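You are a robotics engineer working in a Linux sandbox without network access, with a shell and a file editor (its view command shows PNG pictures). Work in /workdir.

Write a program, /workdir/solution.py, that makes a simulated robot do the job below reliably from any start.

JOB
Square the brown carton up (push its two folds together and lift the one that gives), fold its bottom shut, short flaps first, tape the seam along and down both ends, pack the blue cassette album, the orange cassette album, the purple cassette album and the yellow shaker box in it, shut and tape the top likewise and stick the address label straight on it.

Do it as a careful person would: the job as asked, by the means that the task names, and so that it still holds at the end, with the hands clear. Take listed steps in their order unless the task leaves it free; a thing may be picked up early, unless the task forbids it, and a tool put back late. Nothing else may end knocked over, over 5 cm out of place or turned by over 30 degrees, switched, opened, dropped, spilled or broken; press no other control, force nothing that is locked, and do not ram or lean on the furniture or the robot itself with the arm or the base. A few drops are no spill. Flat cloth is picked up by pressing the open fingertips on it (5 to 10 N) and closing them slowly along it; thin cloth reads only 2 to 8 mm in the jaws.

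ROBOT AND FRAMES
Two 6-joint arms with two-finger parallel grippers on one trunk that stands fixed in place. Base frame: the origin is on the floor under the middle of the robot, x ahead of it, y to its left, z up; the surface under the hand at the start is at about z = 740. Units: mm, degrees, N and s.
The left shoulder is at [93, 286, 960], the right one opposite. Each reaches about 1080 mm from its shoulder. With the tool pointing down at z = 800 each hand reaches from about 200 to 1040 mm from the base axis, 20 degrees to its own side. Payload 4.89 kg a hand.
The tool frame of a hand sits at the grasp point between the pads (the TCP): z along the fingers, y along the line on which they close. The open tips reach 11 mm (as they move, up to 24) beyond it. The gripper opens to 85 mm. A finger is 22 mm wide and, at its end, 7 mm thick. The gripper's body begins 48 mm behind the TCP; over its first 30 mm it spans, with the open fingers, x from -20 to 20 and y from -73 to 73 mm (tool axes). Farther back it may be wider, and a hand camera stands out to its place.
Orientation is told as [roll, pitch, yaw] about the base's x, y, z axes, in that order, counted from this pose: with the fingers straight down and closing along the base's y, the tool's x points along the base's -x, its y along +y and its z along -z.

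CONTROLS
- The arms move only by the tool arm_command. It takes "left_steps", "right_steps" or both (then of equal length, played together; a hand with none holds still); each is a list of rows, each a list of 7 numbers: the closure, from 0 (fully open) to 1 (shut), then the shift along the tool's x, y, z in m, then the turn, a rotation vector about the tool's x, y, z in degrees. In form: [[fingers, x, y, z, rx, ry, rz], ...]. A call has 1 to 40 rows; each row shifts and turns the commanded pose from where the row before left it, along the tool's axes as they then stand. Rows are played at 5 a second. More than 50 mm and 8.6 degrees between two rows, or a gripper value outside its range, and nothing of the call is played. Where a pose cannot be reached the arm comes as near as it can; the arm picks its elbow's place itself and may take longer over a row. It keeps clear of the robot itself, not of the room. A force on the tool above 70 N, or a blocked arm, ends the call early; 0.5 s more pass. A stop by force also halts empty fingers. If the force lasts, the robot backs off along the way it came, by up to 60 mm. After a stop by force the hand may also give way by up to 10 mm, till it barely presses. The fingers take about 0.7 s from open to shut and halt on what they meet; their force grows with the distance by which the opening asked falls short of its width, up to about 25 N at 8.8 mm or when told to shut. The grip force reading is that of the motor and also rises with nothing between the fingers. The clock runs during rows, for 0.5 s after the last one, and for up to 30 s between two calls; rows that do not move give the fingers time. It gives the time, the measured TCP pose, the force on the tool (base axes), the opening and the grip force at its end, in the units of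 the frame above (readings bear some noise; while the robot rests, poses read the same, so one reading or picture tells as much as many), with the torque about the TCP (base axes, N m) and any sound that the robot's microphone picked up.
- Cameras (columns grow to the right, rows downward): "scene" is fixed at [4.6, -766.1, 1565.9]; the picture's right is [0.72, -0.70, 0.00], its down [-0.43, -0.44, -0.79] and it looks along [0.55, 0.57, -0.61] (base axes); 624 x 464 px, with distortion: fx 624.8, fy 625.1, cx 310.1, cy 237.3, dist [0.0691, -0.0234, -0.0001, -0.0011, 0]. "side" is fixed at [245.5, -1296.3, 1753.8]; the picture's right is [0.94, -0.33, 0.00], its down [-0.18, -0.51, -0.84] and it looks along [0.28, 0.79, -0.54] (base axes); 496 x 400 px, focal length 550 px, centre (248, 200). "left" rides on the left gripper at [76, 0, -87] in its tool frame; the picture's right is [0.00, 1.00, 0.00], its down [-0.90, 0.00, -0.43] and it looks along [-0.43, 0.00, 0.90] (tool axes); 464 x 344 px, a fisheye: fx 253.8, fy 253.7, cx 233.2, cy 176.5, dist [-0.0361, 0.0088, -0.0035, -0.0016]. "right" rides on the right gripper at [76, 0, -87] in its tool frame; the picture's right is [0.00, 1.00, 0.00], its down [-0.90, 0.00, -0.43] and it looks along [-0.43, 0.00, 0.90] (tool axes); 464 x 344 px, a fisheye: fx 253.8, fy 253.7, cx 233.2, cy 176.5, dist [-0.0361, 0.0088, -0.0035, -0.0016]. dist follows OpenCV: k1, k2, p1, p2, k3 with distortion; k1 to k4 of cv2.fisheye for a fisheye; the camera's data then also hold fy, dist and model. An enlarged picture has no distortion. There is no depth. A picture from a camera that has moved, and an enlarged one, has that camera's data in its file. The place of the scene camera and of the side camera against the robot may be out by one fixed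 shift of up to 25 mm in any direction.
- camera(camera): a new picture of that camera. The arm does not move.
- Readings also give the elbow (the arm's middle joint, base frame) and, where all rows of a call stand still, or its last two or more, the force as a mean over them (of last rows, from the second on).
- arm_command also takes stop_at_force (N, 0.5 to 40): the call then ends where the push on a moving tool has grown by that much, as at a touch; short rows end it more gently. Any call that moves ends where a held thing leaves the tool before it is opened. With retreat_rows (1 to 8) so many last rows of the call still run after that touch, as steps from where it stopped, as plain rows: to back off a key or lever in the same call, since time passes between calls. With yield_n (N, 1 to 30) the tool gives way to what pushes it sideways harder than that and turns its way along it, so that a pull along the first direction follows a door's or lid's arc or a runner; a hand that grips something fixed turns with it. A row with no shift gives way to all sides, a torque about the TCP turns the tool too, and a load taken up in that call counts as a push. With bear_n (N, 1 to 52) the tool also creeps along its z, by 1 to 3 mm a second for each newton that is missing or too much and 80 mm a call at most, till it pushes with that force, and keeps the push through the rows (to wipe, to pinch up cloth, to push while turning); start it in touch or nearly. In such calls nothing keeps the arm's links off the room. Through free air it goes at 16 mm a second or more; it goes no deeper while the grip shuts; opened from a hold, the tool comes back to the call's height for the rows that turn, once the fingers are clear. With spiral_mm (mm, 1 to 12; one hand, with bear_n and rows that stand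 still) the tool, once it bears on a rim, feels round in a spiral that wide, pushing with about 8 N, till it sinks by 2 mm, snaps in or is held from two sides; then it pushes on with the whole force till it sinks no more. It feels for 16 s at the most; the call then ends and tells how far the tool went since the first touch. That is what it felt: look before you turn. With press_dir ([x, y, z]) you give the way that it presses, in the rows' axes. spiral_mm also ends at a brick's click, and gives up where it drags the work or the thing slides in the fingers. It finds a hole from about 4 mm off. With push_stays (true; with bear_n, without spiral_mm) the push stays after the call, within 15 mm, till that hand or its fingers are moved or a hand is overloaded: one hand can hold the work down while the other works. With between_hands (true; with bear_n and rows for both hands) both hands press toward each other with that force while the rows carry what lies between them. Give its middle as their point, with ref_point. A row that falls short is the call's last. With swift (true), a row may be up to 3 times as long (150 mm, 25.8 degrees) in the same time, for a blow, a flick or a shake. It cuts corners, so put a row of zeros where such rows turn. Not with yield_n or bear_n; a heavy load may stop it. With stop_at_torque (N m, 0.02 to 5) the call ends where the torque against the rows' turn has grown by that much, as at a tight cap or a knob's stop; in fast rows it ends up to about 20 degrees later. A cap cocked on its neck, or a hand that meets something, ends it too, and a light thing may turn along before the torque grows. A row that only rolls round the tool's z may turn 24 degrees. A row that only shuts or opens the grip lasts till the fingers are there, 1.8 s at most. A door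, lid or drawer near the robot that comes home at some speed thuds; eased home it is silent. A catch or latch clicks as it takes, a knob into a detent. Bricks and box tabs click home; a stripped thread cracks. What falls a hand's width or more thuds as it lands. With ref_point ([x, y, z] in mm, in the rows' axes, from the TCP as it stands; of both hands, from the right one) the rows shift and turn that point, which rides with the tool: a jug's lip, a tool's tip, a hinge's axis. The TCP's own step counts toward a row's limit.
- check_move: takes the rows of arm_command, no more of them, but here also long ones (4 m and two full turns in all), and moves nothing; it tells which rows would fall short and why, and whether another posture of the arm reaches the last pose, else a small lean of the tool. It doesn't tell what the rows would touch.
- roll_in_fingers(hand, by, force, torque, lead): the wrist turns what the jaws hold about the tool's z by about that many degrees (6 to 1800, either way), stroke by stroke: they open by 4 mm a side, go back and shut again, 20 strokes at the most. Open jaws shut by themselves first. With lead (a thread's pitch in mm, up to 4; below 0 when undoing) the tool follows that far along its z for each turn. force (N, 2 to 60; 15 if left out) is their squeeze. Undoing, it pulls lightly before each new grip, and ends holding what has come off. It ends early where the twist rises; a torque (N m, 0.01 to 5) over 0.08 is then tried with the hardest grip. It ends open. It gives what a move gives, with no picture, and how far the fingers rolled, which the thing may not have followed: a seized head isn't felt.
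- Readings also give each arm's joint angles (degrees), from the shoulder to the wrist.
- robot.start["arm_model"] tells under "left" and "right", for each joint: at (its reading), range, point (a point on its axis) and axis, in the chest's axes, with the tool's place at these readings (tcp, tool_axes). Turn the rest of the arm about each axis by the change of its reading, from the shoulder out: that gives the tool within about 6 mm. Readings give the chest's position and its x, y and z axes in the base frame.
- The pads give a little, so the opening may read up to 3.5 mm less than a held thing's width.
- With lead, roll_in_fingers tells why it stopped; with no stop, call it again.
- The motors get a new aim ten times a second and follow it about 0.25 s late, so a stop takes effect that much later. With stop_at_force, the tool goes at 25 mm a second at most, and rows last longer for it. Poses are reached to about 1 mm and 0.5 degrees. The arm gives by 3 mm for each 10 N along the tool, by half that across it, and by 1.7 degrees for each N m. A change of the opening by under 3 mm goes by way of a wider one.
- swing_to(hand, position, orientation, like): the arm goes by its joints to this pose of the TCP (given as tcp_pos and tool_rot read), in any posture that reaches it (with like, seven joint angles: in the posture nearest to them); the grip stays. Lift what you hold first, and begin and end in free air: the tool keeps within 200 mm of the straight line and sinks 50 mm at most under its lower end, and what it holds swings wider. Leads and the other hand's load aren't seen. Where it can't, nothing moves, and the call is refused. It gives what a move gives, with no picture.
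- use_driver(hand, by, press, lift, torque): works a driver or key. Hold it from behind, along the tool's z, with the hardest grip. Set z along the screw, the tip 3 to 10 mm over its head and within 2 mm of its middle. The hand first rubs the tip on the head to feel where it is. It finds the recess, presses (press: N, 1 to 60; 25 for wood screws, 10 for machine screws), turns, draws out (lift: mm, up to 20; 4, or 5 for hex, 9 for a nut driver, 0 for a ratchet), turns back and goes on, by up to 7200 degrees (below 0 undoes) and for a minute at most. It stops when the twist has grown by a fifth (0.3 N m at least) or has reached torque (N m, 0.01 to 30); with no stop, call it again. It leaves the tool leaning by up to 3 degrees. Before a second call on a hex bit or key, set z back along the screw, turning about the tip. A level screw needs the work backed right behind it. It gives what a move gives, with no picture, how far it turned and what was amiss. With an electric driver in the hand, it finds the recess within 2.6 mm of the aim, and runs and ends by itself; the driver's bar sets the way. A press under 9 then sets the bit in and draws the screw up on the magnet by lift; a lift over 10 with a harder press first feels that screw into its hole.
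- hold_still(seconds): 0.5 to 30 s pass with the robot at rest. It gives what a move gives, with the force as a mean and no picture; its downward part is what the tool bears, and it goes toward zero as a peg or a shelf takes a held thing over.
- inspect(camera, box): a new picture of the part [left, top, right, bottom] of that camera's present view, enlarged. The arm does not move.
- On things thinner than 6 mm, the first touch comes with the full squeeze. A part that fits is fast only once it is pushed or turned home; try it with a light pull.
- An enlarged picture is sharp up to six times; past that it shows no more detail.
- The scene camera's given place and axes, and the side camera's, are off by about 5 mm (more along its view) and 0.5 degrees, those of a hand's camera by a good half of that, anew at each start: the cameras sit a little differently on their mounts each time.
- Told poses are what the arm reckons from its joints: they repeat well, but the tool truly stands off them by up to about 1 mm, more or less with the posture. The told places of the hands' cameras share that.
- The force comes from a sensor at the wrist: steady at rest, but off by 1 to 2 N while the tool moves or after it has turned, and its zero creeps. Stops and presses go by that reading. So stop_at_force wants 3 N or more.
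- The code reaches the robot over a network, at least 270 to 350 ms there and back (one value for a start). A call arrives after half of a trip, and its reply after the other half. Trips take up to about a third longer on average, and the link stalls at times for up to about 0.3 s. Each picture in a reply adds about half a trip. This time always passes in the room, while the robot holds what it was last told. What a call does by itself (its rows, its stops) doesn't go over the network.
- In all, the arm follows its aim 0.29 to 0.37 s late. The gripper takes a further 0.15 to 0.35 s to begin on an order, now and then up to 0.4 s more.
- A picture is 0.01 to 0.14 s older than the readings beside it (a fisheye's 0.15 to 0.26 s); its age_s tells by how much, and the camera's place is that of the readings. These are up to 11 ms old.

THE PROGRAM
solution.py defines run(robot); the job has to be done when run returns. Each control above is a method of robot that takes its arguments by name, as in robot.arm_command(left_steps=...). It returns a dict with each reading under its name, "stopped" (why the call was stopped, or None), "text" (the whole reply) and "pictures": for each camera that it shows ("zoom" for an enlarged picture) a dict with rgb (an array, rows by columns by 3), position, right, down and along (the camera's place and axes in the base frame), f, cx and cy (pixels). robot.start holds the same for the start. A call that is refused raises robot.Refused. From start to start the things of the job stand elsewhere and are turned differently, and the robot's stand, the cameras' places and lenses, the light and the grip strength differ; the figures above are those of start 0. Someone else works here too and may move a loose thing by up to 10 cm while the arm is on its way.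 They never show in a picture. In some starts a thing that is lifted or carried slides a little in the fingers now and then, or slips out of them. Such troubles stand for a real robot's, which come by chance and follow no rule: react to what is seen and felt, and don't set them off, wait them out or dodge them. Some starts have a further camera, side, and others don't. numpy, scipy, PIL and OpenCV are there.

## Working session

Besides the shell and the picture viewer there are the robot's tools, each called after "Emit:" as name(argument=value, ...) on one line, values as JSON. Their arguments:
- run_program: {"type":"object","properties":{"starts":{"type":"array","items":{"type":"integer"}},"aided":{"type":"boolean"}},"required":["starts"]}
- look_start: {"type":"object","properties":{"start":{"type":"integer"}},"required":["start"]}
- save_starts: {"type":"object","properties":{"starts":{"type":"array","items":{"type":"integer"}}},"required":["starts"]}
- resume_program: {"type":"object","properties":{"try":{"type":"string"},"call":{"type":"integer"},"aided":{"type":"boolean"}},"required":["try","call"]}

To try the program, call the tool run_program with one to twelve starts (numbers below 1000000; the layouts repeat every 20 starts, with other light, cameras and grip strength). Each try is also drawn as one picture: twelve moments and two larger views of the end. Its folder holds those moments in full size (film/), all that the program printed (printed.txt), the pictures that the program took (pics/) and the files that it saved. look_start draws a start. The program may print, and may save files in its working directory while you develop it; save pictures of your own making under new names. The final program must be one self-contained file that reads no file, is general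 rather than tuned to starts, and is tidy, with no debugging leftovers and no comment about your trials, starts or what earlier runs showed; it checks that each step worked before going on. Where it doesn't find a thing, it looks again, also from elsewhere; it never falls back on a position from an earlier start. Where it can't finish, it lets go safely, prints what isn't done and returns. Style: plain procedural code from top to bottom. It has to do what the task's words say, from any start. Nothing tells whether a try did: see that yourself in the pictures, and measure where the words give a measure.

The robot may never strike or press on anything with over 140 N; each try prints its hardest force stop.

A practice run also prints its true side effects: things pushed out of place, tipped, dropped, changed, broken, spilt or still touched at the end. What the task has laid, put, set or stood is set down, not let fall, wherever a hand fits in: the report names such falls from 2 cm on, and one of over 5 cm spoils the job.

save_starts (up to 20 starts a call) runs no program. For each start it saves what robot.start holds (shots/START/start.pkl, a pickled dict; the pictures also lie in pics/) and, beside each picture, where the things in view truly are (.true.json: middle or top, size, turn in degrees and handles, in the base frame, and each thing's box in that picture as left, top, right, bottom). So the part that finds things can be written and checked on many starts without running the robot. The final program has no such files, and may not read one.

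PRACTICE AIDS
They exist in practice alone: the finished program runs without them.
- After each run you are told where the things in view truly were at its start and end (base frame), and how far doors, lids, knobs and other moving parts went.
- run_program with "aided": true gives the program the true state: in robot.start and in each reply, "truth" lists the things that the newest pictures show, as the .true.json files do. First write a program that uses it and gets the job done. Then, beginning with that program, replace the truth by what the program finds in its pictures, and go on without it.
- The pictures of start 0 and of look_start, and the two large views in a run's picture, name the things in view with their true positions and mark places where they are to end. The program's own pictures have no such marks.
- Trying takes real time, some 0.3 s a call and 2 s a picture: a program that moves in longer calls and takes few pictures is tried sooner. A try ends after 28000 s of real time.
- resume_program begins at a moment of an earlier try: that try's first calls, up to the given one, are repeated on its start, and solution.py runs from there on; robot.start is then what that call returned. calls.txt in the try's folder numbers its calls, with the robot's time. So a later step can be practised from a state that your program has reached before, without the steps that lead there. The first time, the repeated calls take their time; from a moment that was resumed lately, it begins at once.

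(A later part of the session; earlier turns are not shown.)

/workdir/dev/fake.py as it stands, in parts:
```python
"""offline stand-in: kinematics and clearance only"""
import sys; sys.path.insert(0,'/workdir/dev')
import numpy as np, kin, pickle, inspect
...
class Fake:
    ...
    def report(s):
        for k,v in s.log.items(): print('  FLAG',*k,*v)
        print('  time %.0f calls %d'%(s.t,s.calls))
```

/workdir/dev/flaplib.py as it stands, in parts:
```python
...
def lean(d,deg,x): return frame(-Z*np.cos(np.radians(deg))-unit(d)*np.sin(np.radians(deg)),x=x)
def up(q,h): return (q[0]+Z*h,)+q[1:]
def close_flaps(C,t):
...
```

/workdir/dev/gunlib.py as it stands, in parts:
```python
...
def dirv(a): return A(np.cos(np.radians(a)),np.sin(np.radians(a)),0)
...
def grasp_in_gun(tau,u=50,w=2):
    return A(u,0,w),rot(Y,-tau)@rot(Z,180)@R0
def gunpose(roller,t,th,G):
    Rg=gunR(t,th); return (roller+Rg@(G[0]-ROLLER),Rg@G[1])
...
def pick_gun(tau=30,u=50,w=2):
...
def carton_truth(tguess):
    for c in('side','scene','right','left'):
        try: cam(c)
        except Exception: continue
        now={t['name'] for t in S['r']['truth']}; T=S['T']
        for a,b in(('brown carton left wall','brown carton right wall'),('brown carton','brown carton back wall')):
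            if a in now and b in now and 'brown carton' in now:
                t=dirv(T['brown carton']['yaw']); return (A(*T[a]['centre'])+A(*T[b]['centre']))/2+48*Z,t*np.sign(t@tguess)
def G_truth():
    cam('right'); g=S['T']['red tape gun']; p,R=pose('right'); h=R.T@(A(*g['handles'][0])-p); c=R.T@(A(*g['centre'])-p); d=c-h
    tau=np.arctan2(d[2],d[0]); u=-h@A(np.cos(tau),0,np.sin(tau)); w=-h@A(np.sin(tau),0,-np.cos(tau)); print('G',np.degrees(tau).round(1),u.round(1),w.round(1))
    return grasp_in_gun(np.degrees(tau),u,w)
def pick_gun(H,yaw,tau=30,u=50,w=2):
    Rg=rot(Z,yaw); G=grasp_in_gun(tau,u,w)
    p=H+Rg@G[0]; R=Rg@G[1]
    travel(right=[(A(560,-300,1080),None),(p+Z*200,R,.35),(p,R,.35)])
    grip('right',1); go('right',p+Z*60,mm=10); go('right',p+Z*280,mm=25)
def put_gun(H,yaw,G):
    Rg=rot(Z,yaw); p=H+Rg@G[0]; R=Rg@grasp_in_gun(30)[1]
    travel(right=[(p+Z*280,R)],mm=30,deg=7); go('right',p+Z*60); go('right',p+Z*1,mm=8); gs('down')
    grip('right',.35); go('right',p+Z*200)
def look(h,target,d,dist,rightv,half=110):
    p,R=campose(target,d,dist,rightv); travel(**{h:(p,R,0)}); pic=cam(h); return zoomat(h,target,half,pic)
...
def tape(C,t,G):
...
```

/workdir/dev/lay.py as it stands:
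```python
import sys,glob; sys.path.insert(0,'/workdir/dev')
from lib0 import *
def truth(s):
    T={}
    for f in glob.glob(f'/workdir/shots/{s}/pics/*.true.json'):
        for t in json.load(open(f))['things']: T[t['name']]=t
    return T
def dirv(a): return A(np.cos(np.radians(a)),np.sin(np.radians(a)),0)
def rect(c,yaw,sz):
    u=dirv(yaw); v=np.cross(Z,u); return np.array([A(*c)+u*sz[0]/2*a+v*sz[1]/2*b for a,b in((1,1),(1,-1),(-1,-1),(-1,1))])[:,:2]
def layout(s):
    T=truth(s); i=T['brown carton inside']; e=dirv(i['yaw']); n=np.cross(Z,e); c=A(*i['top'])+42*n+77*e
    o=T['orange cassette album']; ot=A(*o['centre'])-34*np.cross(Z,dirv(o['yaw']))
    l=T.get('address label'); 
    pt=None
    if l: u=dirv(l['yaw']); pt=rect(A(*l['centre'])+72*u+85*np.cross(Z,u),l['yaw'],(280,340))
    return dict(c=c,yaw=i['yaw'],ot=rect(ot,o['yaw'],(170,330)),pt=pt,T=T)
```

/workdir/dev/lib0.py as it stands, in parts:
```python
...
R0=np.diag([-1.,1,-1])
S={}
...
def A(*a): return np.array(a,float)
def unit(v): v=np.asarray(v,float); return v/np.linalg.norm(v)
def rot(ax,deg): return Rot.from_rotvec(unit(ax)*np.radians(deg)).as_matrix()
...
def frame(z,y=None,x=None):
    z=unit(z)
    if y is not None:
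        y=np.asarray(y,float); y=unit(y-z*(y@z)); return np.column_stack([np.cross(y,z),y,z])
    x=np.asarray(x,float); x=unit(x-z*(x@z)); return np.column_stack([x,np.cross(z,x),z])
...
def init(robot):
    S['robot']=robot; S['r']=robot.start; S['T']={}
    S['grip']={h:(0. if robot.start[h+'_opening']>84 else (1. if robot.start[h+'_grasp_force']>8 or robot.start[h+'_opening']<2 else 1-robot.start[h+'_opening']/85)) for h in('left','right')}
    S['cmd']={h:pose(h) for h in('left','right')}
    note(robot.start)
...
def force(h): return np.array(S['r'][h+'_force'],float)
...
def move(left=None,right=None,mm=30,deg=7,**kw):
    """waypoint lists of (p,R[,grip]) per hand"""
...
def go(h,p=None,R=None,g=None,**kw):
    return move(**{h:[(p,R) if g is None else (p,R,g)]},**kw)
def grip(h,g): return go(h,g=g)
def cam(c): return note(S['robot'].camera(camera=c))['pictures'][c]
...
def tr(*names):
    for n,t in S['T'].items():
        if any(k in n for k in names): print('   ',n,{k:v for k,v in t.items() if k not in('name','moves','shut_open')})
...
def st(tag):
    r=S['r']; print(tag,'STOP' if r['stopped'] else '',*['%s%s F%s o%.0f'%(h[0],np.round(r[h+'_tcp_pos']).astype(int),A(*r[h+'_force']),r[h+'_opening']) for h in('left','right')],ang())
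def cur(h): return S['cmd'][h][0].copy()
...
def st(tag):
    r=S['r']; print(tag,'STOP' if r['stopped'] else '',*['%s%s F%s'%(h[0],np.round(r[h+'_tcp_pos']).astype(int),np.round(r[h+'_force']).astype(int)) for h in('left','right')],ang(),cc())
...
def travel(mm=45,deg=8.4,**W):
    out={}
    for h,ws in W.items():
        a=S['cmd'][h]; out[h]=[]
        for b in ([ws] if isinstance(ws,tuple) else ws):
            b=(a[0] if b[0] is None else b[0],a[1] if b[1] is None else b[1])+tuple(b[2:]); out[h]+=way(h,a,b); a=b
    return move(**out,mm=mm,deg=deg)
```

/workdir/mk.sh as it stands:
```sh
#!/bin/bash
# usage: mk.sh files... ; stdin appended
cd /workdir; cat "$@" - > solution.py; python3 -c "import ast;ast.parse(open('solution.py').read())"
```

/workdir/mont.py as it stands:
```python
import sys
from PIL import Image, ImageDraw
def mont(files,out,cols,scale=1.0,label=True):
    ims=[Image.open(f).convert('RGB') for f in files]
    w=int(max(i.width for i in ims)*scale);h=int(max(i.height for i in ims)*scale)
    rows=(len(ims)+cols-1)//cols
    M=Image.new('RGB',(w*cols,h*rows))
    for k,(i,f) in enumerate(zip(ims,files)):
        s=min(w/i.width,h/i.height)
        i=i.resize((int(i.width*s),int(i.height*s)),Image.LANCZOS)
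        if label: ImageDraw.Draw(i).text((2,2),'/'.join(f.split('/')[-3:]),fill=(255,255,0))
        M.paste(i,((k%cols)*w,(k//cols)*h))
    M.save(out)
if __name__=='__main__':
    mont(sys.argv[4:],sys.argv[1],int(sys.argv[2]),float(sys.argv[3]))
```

```bash
cd /workdir && cat > dev/fliplib.py <<'E'
def flip2(C,t,C2,t2,zc=1020,sq=3.5):
    """C: centre of the walls"""
    def W(C,t,phi,roll,gap):
        w=np.cross(Z,t); Q=rot(w,-roll); out={}
        for h,s in(('left',-1),('right',1)):
            n=w*s; c,sn=np.cos(np.radians(phi)),np.sin(np.radians(phi))
            R=frame(-n*c-Z*sn,x=n*sn-Z*c)
            edge=A(-11*np.sign(phi),0,11)
            out[h]=(C+Q@(n*(80.6+gap)+Z*(-25+11*np.sign(phi))-R@edge),Q@R,0)
        return out
    def mv(ws,**kw): return move(left=[w['left'] for w in ws],right=[w['right'] for w in ws],**kw)
    a=W(C,t,55,0,25)
    travel(**{h:[up(a[h],130),a[h]] for h in a}); st('pre')
    mv([W(C,t,55,0,-sq)],mm=8); st('sq')
    M=(C+C2)/2; M[2]=zc
    mv([W(C+Z*30,t,55,0,-sq)],mm=10); st('lift')
    mv([W(C+Z*30+(M-C-Z*30)*k,t,55*(1-k),0,-sq) for k in np.arange(1,9)/8],mm=25); cam('side'); st('level')
    mv([W(M,t,0,r,-sq) for r in np.arange(1,13)*7.5],deg=8); cam('side'); st('90')
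    mv([W(M,t,0,r,-sq) for r in np.arange(13,25)*7.5],deg=8); cam('side'); st('180')
    mv([W(M+(C2+Z*30-M)*k,unit(t+(t2-t)*k),-50*k,180,-sq) for k in np.arange(1,9)/8],mm=30); cam('side'); st('over')
    mv([W(C2,t2,-50,180,-sq)],mm=6); cam('side'); st('down')
    mv([W(C2,t2,-50,180,25)],mm=10); st('rel')
    a=W(C2,t2,-50,180,60); mv([{h:up(a[h],160) for h in a}]); cam('side'); st('up')
E
./mk.sh dev/lib0.py dev/gunlib.py dev/flaplib.py dev/fliplib.py <<'E'
def run(robot):
    init(robot)
    travel(left=(A(560,300,1100),R0,0),right=(A(560,-300,1100),R0,0))
    C,t=carton_truth(dirv(154)); C[2]=867
    flip2(C,t,A(C[0],C[1],790),t)
    C,t=carton_truth(dirv(154)); print(C,t)
E
cat > /tmp/f.py <<'E'
import sys; sys.path[:0]=['/workdir/dev','/workdir']
import solution as s, fake, io, contextlib
from solution import *
for C in (A(562,17,914),A(540,-60,840),A(670,90,914),A(670,0,914),A(540,90,914)):
    s.carton_truth=lambda t,C=C:(C.copy(),t); s.G_truth=lambda:grasp_in_gun(42,46,0); s.zoomat=lambda *a:0
    r=fake.Fake()
    with contextlib.redirect_stdout(io.StringIO()): s.run(r)
    print(C); r.report()
E
python3 /tmp/f.py
```

```text
[562.  17. 914.]
  FLAG mv 257 left joint 7 -5 [601.  96. 995.]
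  FLAG mv 257 right joint 7 -5 [ 523.  -62. 1045.]
  time 27 calls 11
[540. -60. 840.]
  FLAG mv 257 left joint 7 -5 [579.  19. 995.]
  FLAG mv 257 right joint 7 -5 [ 501. -139. 1045.]
  time 27 calls 11
[670.  90. 914.]
  FLAG mv 257 left joint 7 -5 [709. 169. 995.]
  FLAG mv 257 right joint 7 -5 [ 631.   11. 1045.]
  time 27 calls 11
[670.   0. 914.]
  FLAG mv 257 left joint 7 -5 [709.  79. 995.]
  FLAG mv 257 right joint 7 -5 [ 631.  -79. 1045.]
  time 27 calls 11
[540.  90. 914.]
  FLAG mv 257 left joint 7 -5 [579. 169. 995.]
  FLAG mv 257 right joint 7 -5 [ 501.   11. 1045.]
  time 27 calls 11/workdir/dev/fake.py:49: UserWarning: Gimbal lock detected. Setting third angle to zero since it is not possible to uniquely determine all angles.
  return s.reply()
/workdir/dev/fake.py:51: UserWarning: Gimbal lock detected. Setting third angle to zero since it is not possible to uniquely determine all angles.
  def camera(s,camera): r=s.reply(); r['pictures']={camera:None}; return r
```

```bash
cd /workdir && cat > /tmp/f2.py <<'E'
import sys,warnings; warnings.simplefilter('ignore'); sys.path[:0]=['/workdir/dev','/workdir']
import solution as s, fake, io, contextlib
from solution import *
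for C in (A(562,17,914),A(670,90,914)):
    s.carton_truth=lambda t,C=C:(C.copy(),t)
    r=fake.Fake(); s.st=lambda tag:print(tag,r.q['left'].round(),r.q['right'].round())
    s.run(r)
E
python3 /tmp/f2.py; python3 -c "
import sys; sys.path.insert(0,'dev'); import kin; print(kin.M['left']['range'],kin.M['right']['range'])"
```

```text
pre [   3.   31.    0.   97.  113.   58. -117.] [ 10.  19.   0. 133. 174.  62. -49.]
sq [   6.   31.    0.   98.  115.   57. -114.] [ 13.  22.   0. 129. 174.  63. -45.]
lift [   6.   28.    0.   97.  112.   57. -114.] [ 13.  17.   0. 128. 169.  63. -45.]
level [  -2.   43.    0.   73.   27.   28. -180.] [  1.  41.   0. 127. 258.  27.   0.]
90 [ -4.  39.   0.  78.  26.  30. -90.] [  3.  36.   0. 130. 257.  29.  90.]
180 [-2. 40.  0. 70. 21. 28.  0.] [  1.  33.   0. 128. 251.  27. 180.]
over [  4.  32.   0.  98. 112.  53.  63.] [ 11.  23.   0. 131. 181.  59. 135.]
down [  4.  35.   0.  99. 116.  53.  63.] [ 11.  28.   0. 131. 186.  59. 135.]
rel [  2.  35.   0.  97. 113.  54.  60.] [  8.  26.   0. 135. 186.  58. 131.]
up [-1. 25.  0. 86. 90. 55. 56.] [  4.  -3.   0. 132. 152.  56. 126.]
[562.  17. 914.] [-0.9  0.4  0. ]
pre [  -3.   41.    0.   78.  101.   60. -124.] [ 15.  31.   0. 111. 167.  65. -43.]
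sq [  -1.   41.    0.   80.  103.   59. -122.] [ 18.  34.   0. 107. 166.  65. -41.]
lift [  -1.   39.    0.   79.   99.   59. -122.] [ 18.  31.   0. 106. 162.  65. -41.]
level [  -8.   58.    0.   45.   13.   34. -180.] [  9.  48.   0. 105. 243.  35.   0.]
90 [ -9.  53.   0.  51.  14.  35. -90.] [ 11.  44.   0. 108. 242.  37.  90.]
180 [-8. 57.  0. 41.  7. 34.  0.] [  9.  42.   0. 106. 238.  35. 180.]
over [-2. 42.  0. 79. 99. 55. 55.] [ 16.  35.   0. 109. 173.  62. 140.]
down [ -2.  44.   0.  80. 102.  55.  55.] [ 16.  38.   0. 109. 177.  62. 140.]
rel [-4. 45.  0. 77. 99. 56. 53.] [ 14.  36.   0. 113. 178.  61. 138.]
up [-6. 38.  0. 64. 78. 57. 50.] [ 11.  15.   0. 113. 155.  59. 135.]
[670.  90. 914.] [-0.9  0.4  0. ]
[[-170.0, 170.0], [-95.0, 112.0], [0.0, 0.0], [2.0, 164.0], [-66.0, 273.0], [-170.0, 170.0], [-175.0, 175.0]] [[-170.0, 170.0], [-95.0, 112.0], [0.0, 0.0], [2.0, 164.0], [-66.0, 273.0], [-170.0, 170.0], [-175.0, 175.0]]
```

```bash
cd /workdir && python3 - <<'E'
s=open('dev/fliplib.py').read()
a=s.index("    mv([W(C+Z*30+(M"); b=s.index("    mv([W(C2,t2,-50,180,-sq)]")
s=s[:a]+'''    ks=[0,1,2,3,4,5,6]; path=np.array([C+Z*30,(C+Z*30)*.4+M*.6,M,M,M,(C2+Z*30)*.4+M*.6,C2+Z*30])
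    def at(k): return W(A(*[np.interp(k,ks,path[:,i]) for i in range(3)]),unit(t+(t2-t)*k/6),np.interp(k,ks,[55,30,12,0,-12,-30,-50]),np.interp(k,ks,[0,12,45,90,135,168,180]),-sq)
    for k in range(6): mv([at(k+i/6) for i in range(1,7)],mm=30,deg=8.4); cam('side'); st(k+1)
'''+s[b:]
s=s.replace("edge=A(-11*np.sign(phi),0,11)","e=11*np.clip(phi/3,-1,1); edge=A(-e,0,11)").replace("(-25+11*np.sign(phi))","(-25+e)")
open('dev/fliplib.py','w').write(s)
E
./mk.sh dev/lib0.py dev/gunlib.py dev/flaplib.py dev/fliplib.py <<'E'
def run(robot):
    init(robot)
    travel(left=(A(560,300,1100),R0,0),right=(A(560,-300,1100),R0,0))
    C,t=carton_truth(dirv(154)); C[2]=867
    flip2(C,t,A(C[0],C[1],790),t,zc=990)
    C,t=carton_truth(dirv(154)); print(C,t)
E
python3 /tmp/f2.py; python3 /tmp/f.py 2>/dev/null
```

```text
pre [   3.   31.    0.   97.  113.   58. -117.] [ 10.  19.   0. 133. 174.  62. -49.]
sq [   6.   31.    0.   98.  115.   57. -114.] [ 13.  22.   0. 129. 174.  63. -45.]
lift [   6.   28.    0.   97.  112.   57. -114.] [ 13.  17.   0. 128. 169.  63. -45.]
1 [   1.   34.    0.   85.   75.   42. -128.] [  3.  21.   0. 135. 190.  36. -36.]
2 [  -1.   42.    0.   74.   40.   37. -123.] [  0.  36.   0. 132. 232.  19.  21.]
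3 [ -4.  40.   0.  79.  30.  30. -90.] [  3.  42.   0. 130. 261.  29.  90.]
4 [ -5.  29.   0.  90.  51.  24. -26.] [  6.  30.   0. 137. 244.  41. 125.]
5 [-2. 27.  0. 97. 91. 35. 39.] [  7.  20.   0. 137. 207.  48. 136.]
6 [  4.  32.   0.  98. 112.  53.  63.] [ 11.  23.   0. 131. 181.  59. 135.]
down [  4.  35.   0.  99. 116.  53.  63.] [ 11.  28.   0. 131. 186.  59. 135.]
rel [  2.  35.   0.  97. 113.  54.  60.] [  8.  26.   0. 135. 186.  58. 131.]
up [-1. 25.  0. 86. 90. 55. 56.] [  4.  -3.   0. 132. 152.  56. 126.]
[562.  17. 914.] [-0.9  0.4  0. ]
pre [  -3.   41.    0.   78.  101.   60. -124.] [ 15.  31.   0. 111. 167.  65. -43.]
sq [  -1.   41.    0.   80.  103.   59. -122.] [ 18.  34.   0. 107. 166.  65. -41.]
lift [  -1.   39.    0.   79.   99.   59. -122.] [ 18.  31.   0. 106. 162.  65. -41.]
1 [  -5.   47.    0.   61.   60.   46. -134.] [ 11.  34.   0. 112. 188.  41. -27.]
2 [  -7.   57.    0.   46.   25.   42. -125.] [  8.  44.   0. 108. 224.  27.  29.]
3 [ -9.  54.   0.  53.  17.  35. -90.] [ 11.  48.   0. 108. 245.  37.  90.]
4 [-10.  43.   0.  66.  37.  29. -30.] [ 14.  38.   0. 114. 231.  49. 127.]
5 [-7. 39.  0. 75. 75. 39. 31.] [ 14.  32.   0. 115. 200.  54. 142.]
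6 [-2. 42.  0. 79. 99. 55. 55.] [ 16.  35.   0. 109. 173.  62. 140.]
down [ -2.  44.   0.  80. 102.  55.  55.] [ 16.  38.   0. 109. 177.  62. 140.]
rel [-4. 45.  0. 77. 99. 56. 53.] [ 14.  36.   0. 113. 178.  61. 138.]
up [-6. 38.  0. 64. 78. 57. 50.] [ 11.  15.   0. 113. 155.  59. 135.]
[670.  90. 914.] [-0.9  0.4  0. ]
[562.  17. 914.]
  time 28 calls 13
[540. -60. 840.]
  time 28 calls 13
[670.  90. 914.]
  time 28 calls 13
[670.   0. 914.]
  time 28 calls 13
[540.  90. 914.]
  time 28 calls 13
```

Emit:
resume_program(try="030_start9", call=128, aided=true)

```text
start 9: the program ran to its end; ended at 359 s after 23 calls; force stops 0; side effects: none; picture: runs/031_start9/film.png
truly, at the start (base frame, mm): brown carton middle [561.0, 154.0, 742.0], turned -88.0 degrees; blue cassette album middle [673.0, 403.0, 780.0], turned -78.0 degrees; brown carton inside top [519.0, 152.0, 821.0], turned -88.0 degrees; orange cassette album middle [745.0, 420.0, 780.0], turned -76.0 degrees; purple cassette album middle [817.0, 438.0, 780.0], turned -74.0 degrees; yellow shaker box middle [600.0, 375.0, 778.0], turned -72.0 degrees; address label middle [469.0, -247.0, 819.0], turned -95.0 degrees; brown carton back wall middle [568.0, -1.0, 751.0], turned to 178.0 degrees (shut 90.0, open 0.0); brown carton right wall middle [569.0, -39.0, 744.0], turned to 2.0 degrees (shut 90.0, open 0.0); brown carton back bottom flap middle [480.0, -5.0, 751.0], turned to 0.0 degrees (shut 90.0, open 0.0); brown carton right bottom flap middle [486.0, -42.0, 744.0], turned to -0.0 degrees (shut 90.0, open 0.0); brown carton back top flap middle [655.0, 3.0, 751.0], turned to 0.0 degrees (shut 90.0, open 0.0); brown carton right top flap middle [653.0, -35.0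, 744.0], turned to -0.0 degrees (shut 90.0, open 0.0); order tray middle [712.0, 412.0, 746.0], turned -76.0 degrees; label feeder middle [495.0, -249.0, 781.0], turned -95.0 degrees; red patch plug middle [788.0, 579.0, 751.0], turned -90.0 degrees
truly, at the end (base frame, mm): brown carton middle [522.0, -53.0, 790.0], turned 154.0 degrees; blue cassette album middle [673.0, 403.0, 780.0], turned -78.0 degrees; brown carton inside top [556.0, 18.0, 748.0], turned 154.0 degrees; orange cassette album middle [745.0, 420.0, 780.0], turned -76.0 degrees; purple cassette album middle [817.0, 438.0, 780.0], turned -74.0 degrees; yellow shaker box middle [600.0, 375.0, 778.0], turned -72.0 degrees; address label middle [469.0, -247.0, 819.0], turned -95.0 degrees; brown carton back top flap middle [590.0, 89.0, 877.0], turned to 1.2 degrees (shut 90.0, open 0.0); brown carton front top flap middle [522.0, -53.0, 877.0], turned to 0.5 degrees (shut 90.0, open 0.0); brown carton back wall middle [590.0, 90.0, 790.0], turned to 90.4 degrees (shut 90.0, open 0.0); brown carton right top flap middle [451.0, 69.0, 874.0], turned to 0.0 degrees (shut 90.0, open 0.0); brown carton left top flap middle [661.0, -33.0, 874.0], turned to 0.0 degrees (shut 90.0, open 0.0); label feeder middle [495.0, -249.0, 781.0], turned -95.0 degrees; brown carton back bottom flap middle [573.0, 54.0, 742.0], turned to 90.0 degrees (shut 90.0, open 0.0); brown carton front bottom flap middle [539.0, -18.0, 742.0], turned to 90.1 degrees (shut 90.0, open 0.0); brown carton right wall middle [451.0, 70.0, 790.0], turned to 89.6 degrees (shut 90.0, open 0.0)
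truly, parts that move: brown carton back wall turns from 90 (shut) to 0 (open) degrees: 178 at the start, 90.4 to 178 on the way, 90.4 at the end; brown carton right wall turns from 90 (shut) to 0 (open) degrees: 2 at the start, 2 to 89.6 on the way, 89.6 at the end; brown carton back bottom flap turns from 90 (shut) to 0 (open) degrees: 0 at the start, 0 to 90.3 on the way, 90 at the end; brown carton right bottom flap turns from 90 (shut) to 0 (open) degrees: -0 at the start, -0 to 90 on the way, 89.8 at the end; brown carton back top flap turns from 90 (shut) to 0 (open) degrees: 0 at the start, 0 to 1.9 on the way, 1.2 at the end; brown carton right top flap turns from 90 (shut) to 0 (open) degrees: -0 at the start, -0 to -0 on the way, 0 at the end; brown carton left bottom flap turns from 90 (shut) to 0 (open) degrees: 89.7 at the start, 89.7 to 90 on the way, 89.8 at the end; brown carton left wall turns from 90 (shut) to 0 (open) degrees: 89.6 at the start, 89.6 to 89.6 on the way, 89.6 at the end
pre  l[609 127 855] F[-2 -2 -2] r[503 -90 857] F[-1  1  1] bb=90 bt=1 bw=90 fb=90 ft=1 lb=90 lw=90 rb=90 rw=90 c[556  20 866] y-26.0
sq  l[598 105 856] F[ 2  9 -3] r[514 -67 857] F[ -6 -10   2] bb=90 bt=1 bw=90 fb=90 ft=0 lb=90 lw=90 rb=90 rw=90 c[556  19 867] y-26.0
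lift  l[598 105 885] F[ 3  8 -3] r[514 -68 885] F[-6 -9  0] bb=90 bt=1 bw=90 fb=90 ft=0 lb=90 lw=90 rb=90 rw=90 c[556  18 896] y-26.0
1  l[594 106 935] F[ 1  6 -2] r[511 -65 936] F[-6 -7  1] bb=90 bt=1 bw=90 fb=90 ft=0 lb=90 lw=90 rb=90 rw=90 c[556  19 952] y-26.0
2  l[583 110 974] F[ 1  6 -1] r[502 -58 975] F[-6 -8  1] bb=90 bt=1 bw=90 fb=90 ft=0 lb=90 lw=90 rb=90 rw=90 c[556  19 988] y-26.0
3  l[574 112 989] F[2 6 0] r[494 -52 990] F[-5 -8  1] bb=90 bt=1 bw=90 fb=90 ft=0 lb=90 lw=90 rb=90 rw=90 c[555  19 990] y96.0
4  l[ 579  111 1009] F[3 5 0] r[ 497  -56 1011] F[-4 -8  1] bb=90 bt=1 bw=90 fb=90 ft=0 lb=90 lw=90 rb=90 rw=90 c[555  18 992] y154.0
5  l[591 108 954] F[3 6 2] r[509 -64 954] F[-3 -9  1] bb=90 bt=1 bw=90 fb=90 ft=0 lb=90 lw=90 rb=90 rw=90 c[556  19 924] y154.0
6  l[597 106 857] F[5 9 2] r[514 -67 858] F[ -5 -12   1] bb=90 bt=1 bw=90 fb=90 ft=0 lb=90 lw=90 rb=90 rt=0 rw=90 c[556  18 822] y154.0
down  l[598 105 827] F[3 7 1] r[514 -67 828] F[ -4 -10   1] bb=90 bt=1 bw=90 fb=90 ft=0 lb=90 lw=90 rb=90 rt=0 rw=90 c[556  18 791] y154.0
rel  l[608 128 827] F[ 0 -3  2] r[502 -90 828] F[0 0 1] bb=90 bt=1 bw=90 fb=90 ft=0 lb=90 lw=90 rb=90 rw=90 c[556  18 790] y154.0
up  l[624 159 987] F[ 0 -3  0] r[ 487 -122  988] F[ 0 -1  0] bb=90 bt=1 bw=90 fb=90 ft=0 lt=0 lw=90 rt=0 rw=90 c[556  18 790] y154.0
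[556.   18.5 838. ] [-0.9  0.4  0. ]
```

```bash
cd /workdir; tail -1 runs/031_start9/calls.txt; cat > dev/packlib.py <<'E'
def pack(C,t,items):
    w=np.cross(Z,t)
    for name,tt,beta in(('blue cassette album',-84,15),('orange cassette album',84,-15),('purple cassette album',22,0),('yellow shaker box',-31,0)):
        c,yaw=items[name]; album='album' in name; c=A(c[0],c[1],744)
        # item frame: x long side, origin at the middle of its foot
        if album: Rg=lean(-X,25,X); pg=A(20,0,48)-Rg[:,2]*22.5; F=rot(Z,yaw); F2=np.column_stack([w,-t,Z]); wd=38; o=C+t*tt+w*10
        else: Rg=frame(-Z,x=X); pg=A(0,0,42+21); F=rot(Z,yaw-90); F2=np.column_stack([t,w,Z]); wd=52; o=C+t*tt
        q=(c+F@pg,F@Rg,1-(wd+22)/85)
        travel(left=[up(q,220),up(q,60),q]); grip('left',1); st('shut'); print(S['r']['left_opening'])
        f0=force('left'); move(left=up(q,215)[:2]); print('weight',force('left')-f0)
        Q=rot(w,beta); piv=t*19*np.sign(beta); o=o+piv-Q@piv
        q=(o+Q@F2@pg,Q@F2@Rg); away=Q@Z
        travel(left=[(q[0]+away*215,q[1]),(q[0]+away*16,q[1])]); cam('left'); st('in')
        move(left=(q[0]-away*6,q[1]),mm=2.5,stop_at_force=3); st('touch'); cam('side')
        grip('left',1-(wd+7)/85); st('open')
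        move(left=(q[0]+away*190,q[1])); cam('left'); tr(name)
E
./mk.sh dev/lib0.py dev/gunlib.py dev/flaplib.py dev/packlib.py <<'E'
def run(robot):
    init(robot)
    travel(left=(A(600,300,1050),None,0),right=(A(500,-300,1100),R0,0))
    C=A(556,18,748); t=dirv(154)
    pack(C,t,{'blue cassette album':((673,403),-78),'orange cassette album':((745,420),-76),'purple cassette album':((817,438),-74),'yellow shaker box':((600,375),-72)})
    look('left',C,-Z,330,-t)
E
cat > /tmp/f.py <<'E'
import sys,warnings; warnings.simplefilter('ignore'); sys.path[:0]=['/workdir/dev','/workdir']
import solution as s, fake, io, contextlib
from solution import *
for C in (A(562,17,914),):
    s.carton_truth=lambda t,C=C:(C.copy(),t); s.G_truth=lambda:grasp_in_gun(42,46,0); s.zoomat=lambda *a:0
    r=fake.Fake()
    with contextlib.redirect_stdout(io.StringIO()): s.run(r)
    print(C); r.report()
E
python3 /tmp/f.py
```

```text
151 358.9 s camera
[562.  17. 914.]
  time 84 calls 30
```

Emit:
resume_program(try="031_start9", call=151, aided=true)

```text
start 9: the program ran to its end; ended at 461 s after 44 calls; force stops 0; side effects: none; picture: runs/032_start9/film.png
truly, at the start (base frame, mm): brown carton middle [561.0, 154.0, 742.0], turned -88.0 degrees; blue cassette album middle [673.0, 403.0, 780.0], turned -78.0 degrees; brown carton inside top [519.0, 152.0, 821.0], turned -88.0 degrees; orange cassette album middle [745.0, 420.0, 780.0], turned -76.0 degrees; purple cassette album middle [817.0, 438.0, 780.0], turned -74.0 degrees; yellow shaker box middle [600.0, 375.0, 778.0], turned -72.0 degrees; address label middle [469.0, -247.0, 819.0], turned -95.0 degrees; brown carton back wall middle [568.0, -1.0, 751.0], turned to 178.0 degrees (shut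 90.0, open 0.0); brown carton right wall middle [569.0, -39.0, 744.0], turned to 2.0 degrees (shut 90.0, open 0.0); brown carton back bottom flap middle [480.0, -5.0, 751.0], turned to 0.0 degrees (shut 90.0, open 0.0); brown carton right bottom flap middle [486.0, -42.0, 744.0], turned to -0.0 degrees (shut 90.0, open 0.0); brown carton back top flap middle [655.0, 3.0, 751.0], turned to 0.0 degrees (shut 90.0, open 0.0); brown carton right top flap middle [653.0, -35.0, 744.0], turned to -0.0 degrees (shut 90.0, open 0.0); order tray middle [712.0, 412.0, 746.0], turned -76.0 degrees; label feeder middle [495.0, -249.0, 781.0], turned -95.0 degrees; red patch plug middle [788.0, 579.0, 751.0], turned -90.0 degrees
truly, at the end (base frame, mm): brown carton middle [513.0, -48.0, 790.0], turned 154.0 degrees; blue cassette album middle [628.0, -31.0, 783.0], turned -116.0 degrees; brown carton inside top [548.0, 24.0, 748.0], turned 154.0 degrees; orange cassette album middle [467.0, 50.0, 783.0], turned -116.0 degrees; purple cassette album middle [519.0, 26.0, 782.0], turned -116.0 degrees; yellow shaker box middle [578.0, 7.0, 786.0], turned -116.0 degrees; address label middle [469.0, -247.0, 819.0], turned -95.0 degrees; brown carton front top flap middle [513.0, -47.0, 877.0], turned to 0.5 degrees (shut 90.0, open 0.0); brown carton back top flap middle [582.0, 96.0, 877.0], turned to -0.4 degrees (shut 90.0, open 0.0); brown carton left top flap middle [653.0, -27.0, 874.0], turned to -0.4 degrees (shut 90.0, open 0.0); brown carton right top flap middle [443.0, 75.0, 874.0], turned to 0.0 degrees (shut 90.0, open 0.0); brown carton left wall middle [653.0, -27.0, 790.0], turned to 89.6 degrees (shut 90.0, open 0.0); brown carton back wall middle [582.0, 95.0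, 790.0], turned to 90.4 degrees (shut 90.0, open 0.0); brown carton right wall middle [443.0, 75.0, 790.0], turned to 89.6 degrees (shut 90.0, open 0.0); brown carton front bottom flap middle [531.0, -12.0, 742.0], turned to 90.0 degrees (shut 90.0, open 0.0); brown carton left bottom flap middle [617.0, -10.0, 745.0], turned to 89.7 degrees (shut 90.0, open 0.0)
truly, parts that move: brown carton back wall turns from 90 (shut) to 0 (open) degrees: 178 at the start, 90.4 to 178 on the way, 90.4 at the end; brown carton right wall turns from 90 (shut) to 0 (open) degrees: 2 at the start, 2 to 89.6 on the way, 89.6 at the end; brown carton back bottom flap turns from 90 (shut) to 0 (open) degrees: 0 at the start, 0 to 90.2 on the way, 90 at the end; brown carton right bottom flap turns from 90 (shut) to 0 (open) degrees: -0 at the start, -0 to 89.9 on the way, 89.7 at the end; brown carton back top flap turns from 90 (shut) to 0 (open) degrees: 0 at the start, -0.4 to 1.4 on the way, -0.4 at the end; brown carton right top flap turns from 90 (shut) to 0 (open) degrees: -0 at the start, -0 to -0 on the way, 0 at the end; brown carton left bottom flap turns from 90 (shut) to 0 (open) degrees: 89.9 at the start, 89.7 to 89.9 on the way, 89.7 at the end; brown carton left wall turns from 90 (shut) to 0 (open) degrees: 89.6 at the start, 89.6 to 89.6 on the way, 89.6 at the end
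w=90 rb=90 rt=0 c[556  18 790] y154.0
touch STOP l[606 -29 824] F[ 0  0 -2] r[ 500 -300 1100] F[-1  0  0] bb=90 bt=-0 bw=90 fb=90 ft=0 lb=90 lt=-0 lw=90 rb=90 c[556  18 790] y154.0
open  l[606 -29 824] F[ 1 -1  0] r[ 500 -300 1100] F[-1 -1  0] bb=90 bt=-0 bw=90 fb=90 ft=0 lb=90 lt=-0 lw=90 rb=90 c[556  18 790] y154.0
    blue cassette album {'centre': [626.0, -30.0, 783.0], 'size': [112.0, 38.0, 72.0], 'yaw': -118.0, 'tilt': 0, 'foot_top_z': [747.0, 819.0]}
shut  l[747 410 814] F[1 0 0] r[ 500 -300 1100] F[-1  0  0] ft=0 
37.6
weight [ 0.1 -0.5 -1.2]
in  l[491  27 835] F[ 1  0 -2] r[ 500 -300 1100] F[ 0 -1  0] bb=90 bt=-0 bw=90 fb=90 ft=0 lb=90 lt=-0 rb=90 rt=0 rw=90 c[556  18 790] y154.0
touch STOP l[488  28 820] F[0 1 0] r[ 500 -299 1100] F[-1  0  0] bb=90 bt=-0 bw=90 fb=90 ft=0 lb=90 rb=90 rt=0 rw=90 c[556  18 790] y154.0
open  l[488  28 820] F[0 0 0] r[ 500 -299 1100] F[-1 -1  0] bb=90 bt=-0 bw=90 fb=90 ft=0 lb=90 rb=90 rt=0 rw=90 c[556  18 790] y154.0
    orange cassette album {'centre': [476.0, 45.0, 783.0], 'size': [112.0, 38.0, 72.0], 'yaw': -116.0, 'tilt': 0, 'foot_top_z': [747.0, 819.0]}
shut  l[821 426 813] F[-1  0  0] r[ 500 -300 1100] F[-1  0  0] ft=0 
37.6
weight [ 1.6 -0.2 -1.7]
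in  l[527   9 833] F[ 0  1 -1] r[ 500 -300 1100] F[0 0 0] bb=90 bt=-0 bw=90 fb=90 ft=0 lb=90 lt=-0 rb=90 rt=0 rw=90 c[556  18 790] y154.0
touch STOP l[526   9 817] F[ 0  0 -2] r[ 500 -300 1100] F[-1 -1  0] bb=90 bt=-0 bw=90 fb=90 ft=0 lb=90 lw=90 rb=90 rt=0 rw=90 c[557  19 790] y154.0
open  l[527   8 817] F[ 1 -1  0] r[ 500 -300 1100] F[0 0 0] bb=90 bt=-0 bw=90 fb=90 ft=0 lb=90 lw=90 rb=90 rt=0 rw=90 c[557  19 790] y154.0
    purple cassette album {'centre': [536.0, 18.0, 781.0], 'size': [112.0, 38.0, 72.0], 'yaw': -116.0, 'tilt': 6, 'foot_top_z': [743.0, 819.0]}
shut  l[601 375 809] F[-1  0  0] r[ 500 -300 1100] F[-1  0  0] bb=90 bt=-0 bw=90 ft=0 rw=90 c[556  18 790] y154.0
51.1
weight [ 0.4 -0.4 -3.2]
in  l[584   4 826] F[ 0  0 -2] r[ 500 -300 1100] F[-1  0  0] bb=90 bt=-0 bw=90 fb=90 ft=0 lb=90 lt=-0 lw=90 rb=90 rw=90 c[548  24 790] y154.0
touch STOP l[584   5 808] F[ 0 -1  1] r[ 500 -300 1100] F[-1  0  0] bb=90 bt=-0 bw=90 fb=90 ft=0 lb=90 lt=-0 lw=90 rb=90 rw=90 c[548  24 790] y154.0
open  l[584   4 808] F[ 0 -1  0] r[ 500 -299 1100] F[-1  0  0] bb=90 bt=-0 bw=90 fb=90 ft=0 lb=90 lt=-0 lw=90 rb=90 rw=90 c[548  24 790] y154.0
    yellow shaker box {'centre': [578.0, 7.0, 786.0], 'size': [52.0, 52.0, 68.0], 'yaw': -116.0, 'tilt': 45, 'foot_top_z': [743.0, 828.0]}
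```

```bash
cd /workdir && head -5 runs/032_start9/printed.txt; ls runs/032_start9/pics/*.png | wc -l; python3 mont.py /tmp/m.png 3 1.0 $(ls runs/032_start9/pics/*_left.png | sed -n '2p;4p;5p;6p;7p')  runs/032_start9/pics/*_zoom.png
```

```text
shut  l[676 393 812] F[ 0 -3  2] r[ 500 -300 1100] F[-1  0  0] bt=1 bw=90 ft=0 c[556  18 790] y154.0
37.6
weight [-0.6  0.1 -2.1]
in  l[604 -27 835] F[-1 -2  0] r[ 500 -299 1100] F[0 0 0] bb=90 bt=-0 bw=90 fb=90 ft=0 lb=90 lt=0 lw=90 rb=90 rt=0 c[556  18 790] y154.0
touch STOP l[606 -29 824] F[ 0  0 -2] r[ 500 -300 1100] F[-1  0  0] bb=90 bt=-0 bw=90 fb=90 ft=0 lb=90 lt=-0 lw=90 rb=90 c[556  18 790] y154.0
15
```

View /tmp/m.png

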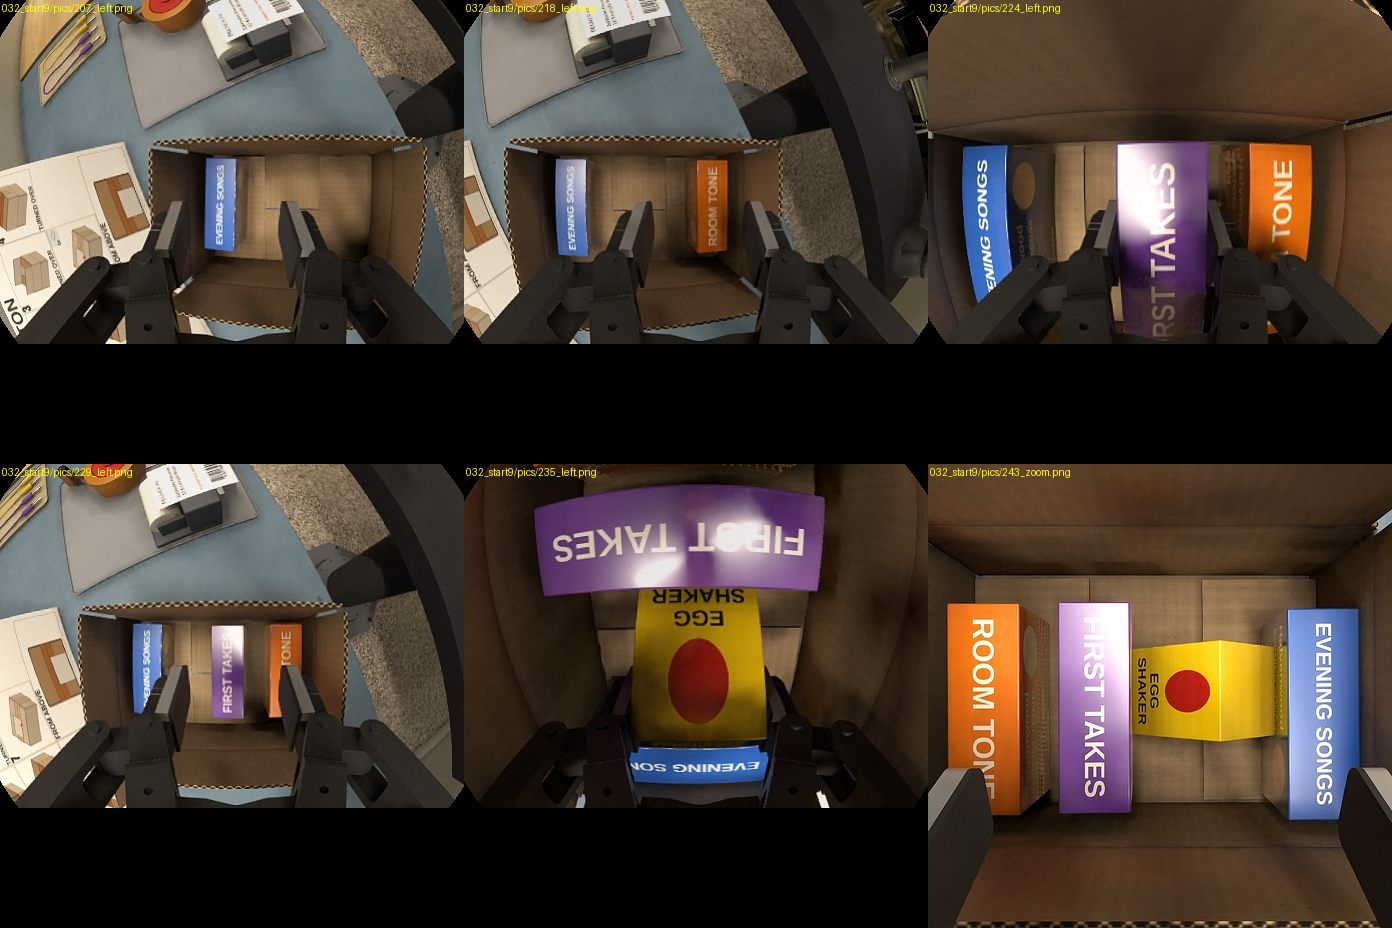

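```bash
cd /workdir && ls runs/032_start9/film runs/032_start9/pics | grep png | tr '\n' ' '; tail -16 runs/032_start9/calls.txt; python3 - <<'E'
import sys; sys.path.insert(0,'dev')
from lay import *
print(truth(9)['yellow shaker box'])
E
python3 mont.py /tmp/m.png 2 1.2 $(ls runs/032_start9/film/*.png | tail -4)
```

```text
00_322s.png 01_340s.png 02_340s.png 03_358s.png 04_377s.png 05_377s.png 06_401s.png 07_401s.png 08_424s.png 09_447s.png 10_447s.png 11_461s.png 195_side.png 202_left.png 204_side.png 207_left.png 213_left.png 215_side.png 218_left.png 224_left.png 226_side.png 229_left.png 235_left.png 237_side.png 240_left.png 242_left.png 243_zoom.png 180 429.3 s arm_command
181 431.7 s arm_command
182 432.2 s camera
183 437.5 s arm_command
184 439.8 s arm_command
185 442.3 s arm_command
186 447.3 s arm_command
187 447.7 s camera
188 450.7 s arm_command
189 451.1 s camera
190 453.3 s arm_command
191 455.7 s arm_command
192 456.0 s camera
193 459.6 s arm_command
194 459.9 s camera
195 460.4 s inspect
{'name': 'yellow shaker box', 'centre': [600.0, 375.0, 778.0], 'size': [52.0, 52.0, 68.0], 'yaw': -72.0, 'tilt': 0, 'foot_top_z': [744.0, 812.0], 'box': [87, 136, 142, 192]}
```

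View /tmp/m.png

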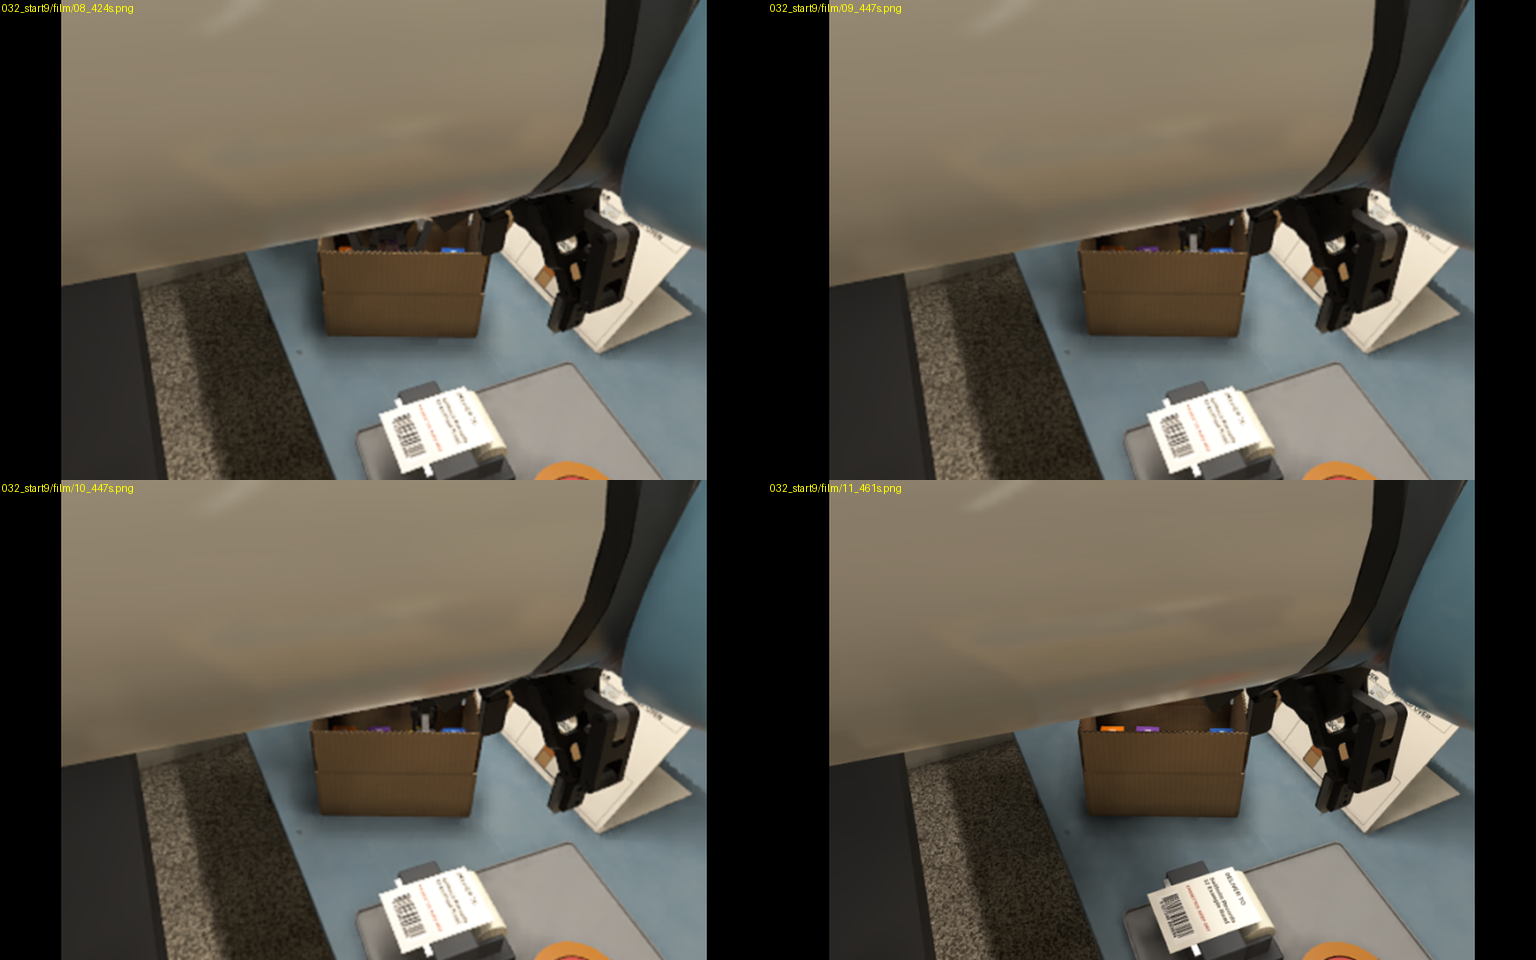

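```bash
cd /workdir; ./mk.sh dev/lib0.py dev/gunlib.py dev/flaplib.py <<'E'
def run(robot):
    init(robot)
    C=A(548,24,838); t=dirv(154); w=np.cross(Z,t)
    travel(left=(A(450,200,1050),R0,0))
    close_flaps(C,t)
    C,t=carton_truth(t); C[2]=841; w=np.cross(Z,t)
    pick_gun(A(440,-400,773),-5)
    travel(right=[gunpose(C-t*150+Z*60,t,95,grasp_in_gun(40,46,0))],mm=30,deg=7); G=G_truth()
    tape(C,t,G)
    go('left',cur('left')+Z*150-w*100)
    put_gun(A(440,-400,773),-5,G_truth())
    look('right',C-t*118-Z*30,-Z*.7+t*.5-w*.6,260,t)
    look('right',A(450,-247,815),-Z*.6+Y*.8,220,X)
    look('right',A(470,-247,815),-Z,220,Y)
    look('left',C+t*118-Z*30,-Z-t,260,-w)
E
python3 /tmp/f.py
```

```text
[562.  17. 914.]
  time 163 calls 54
```

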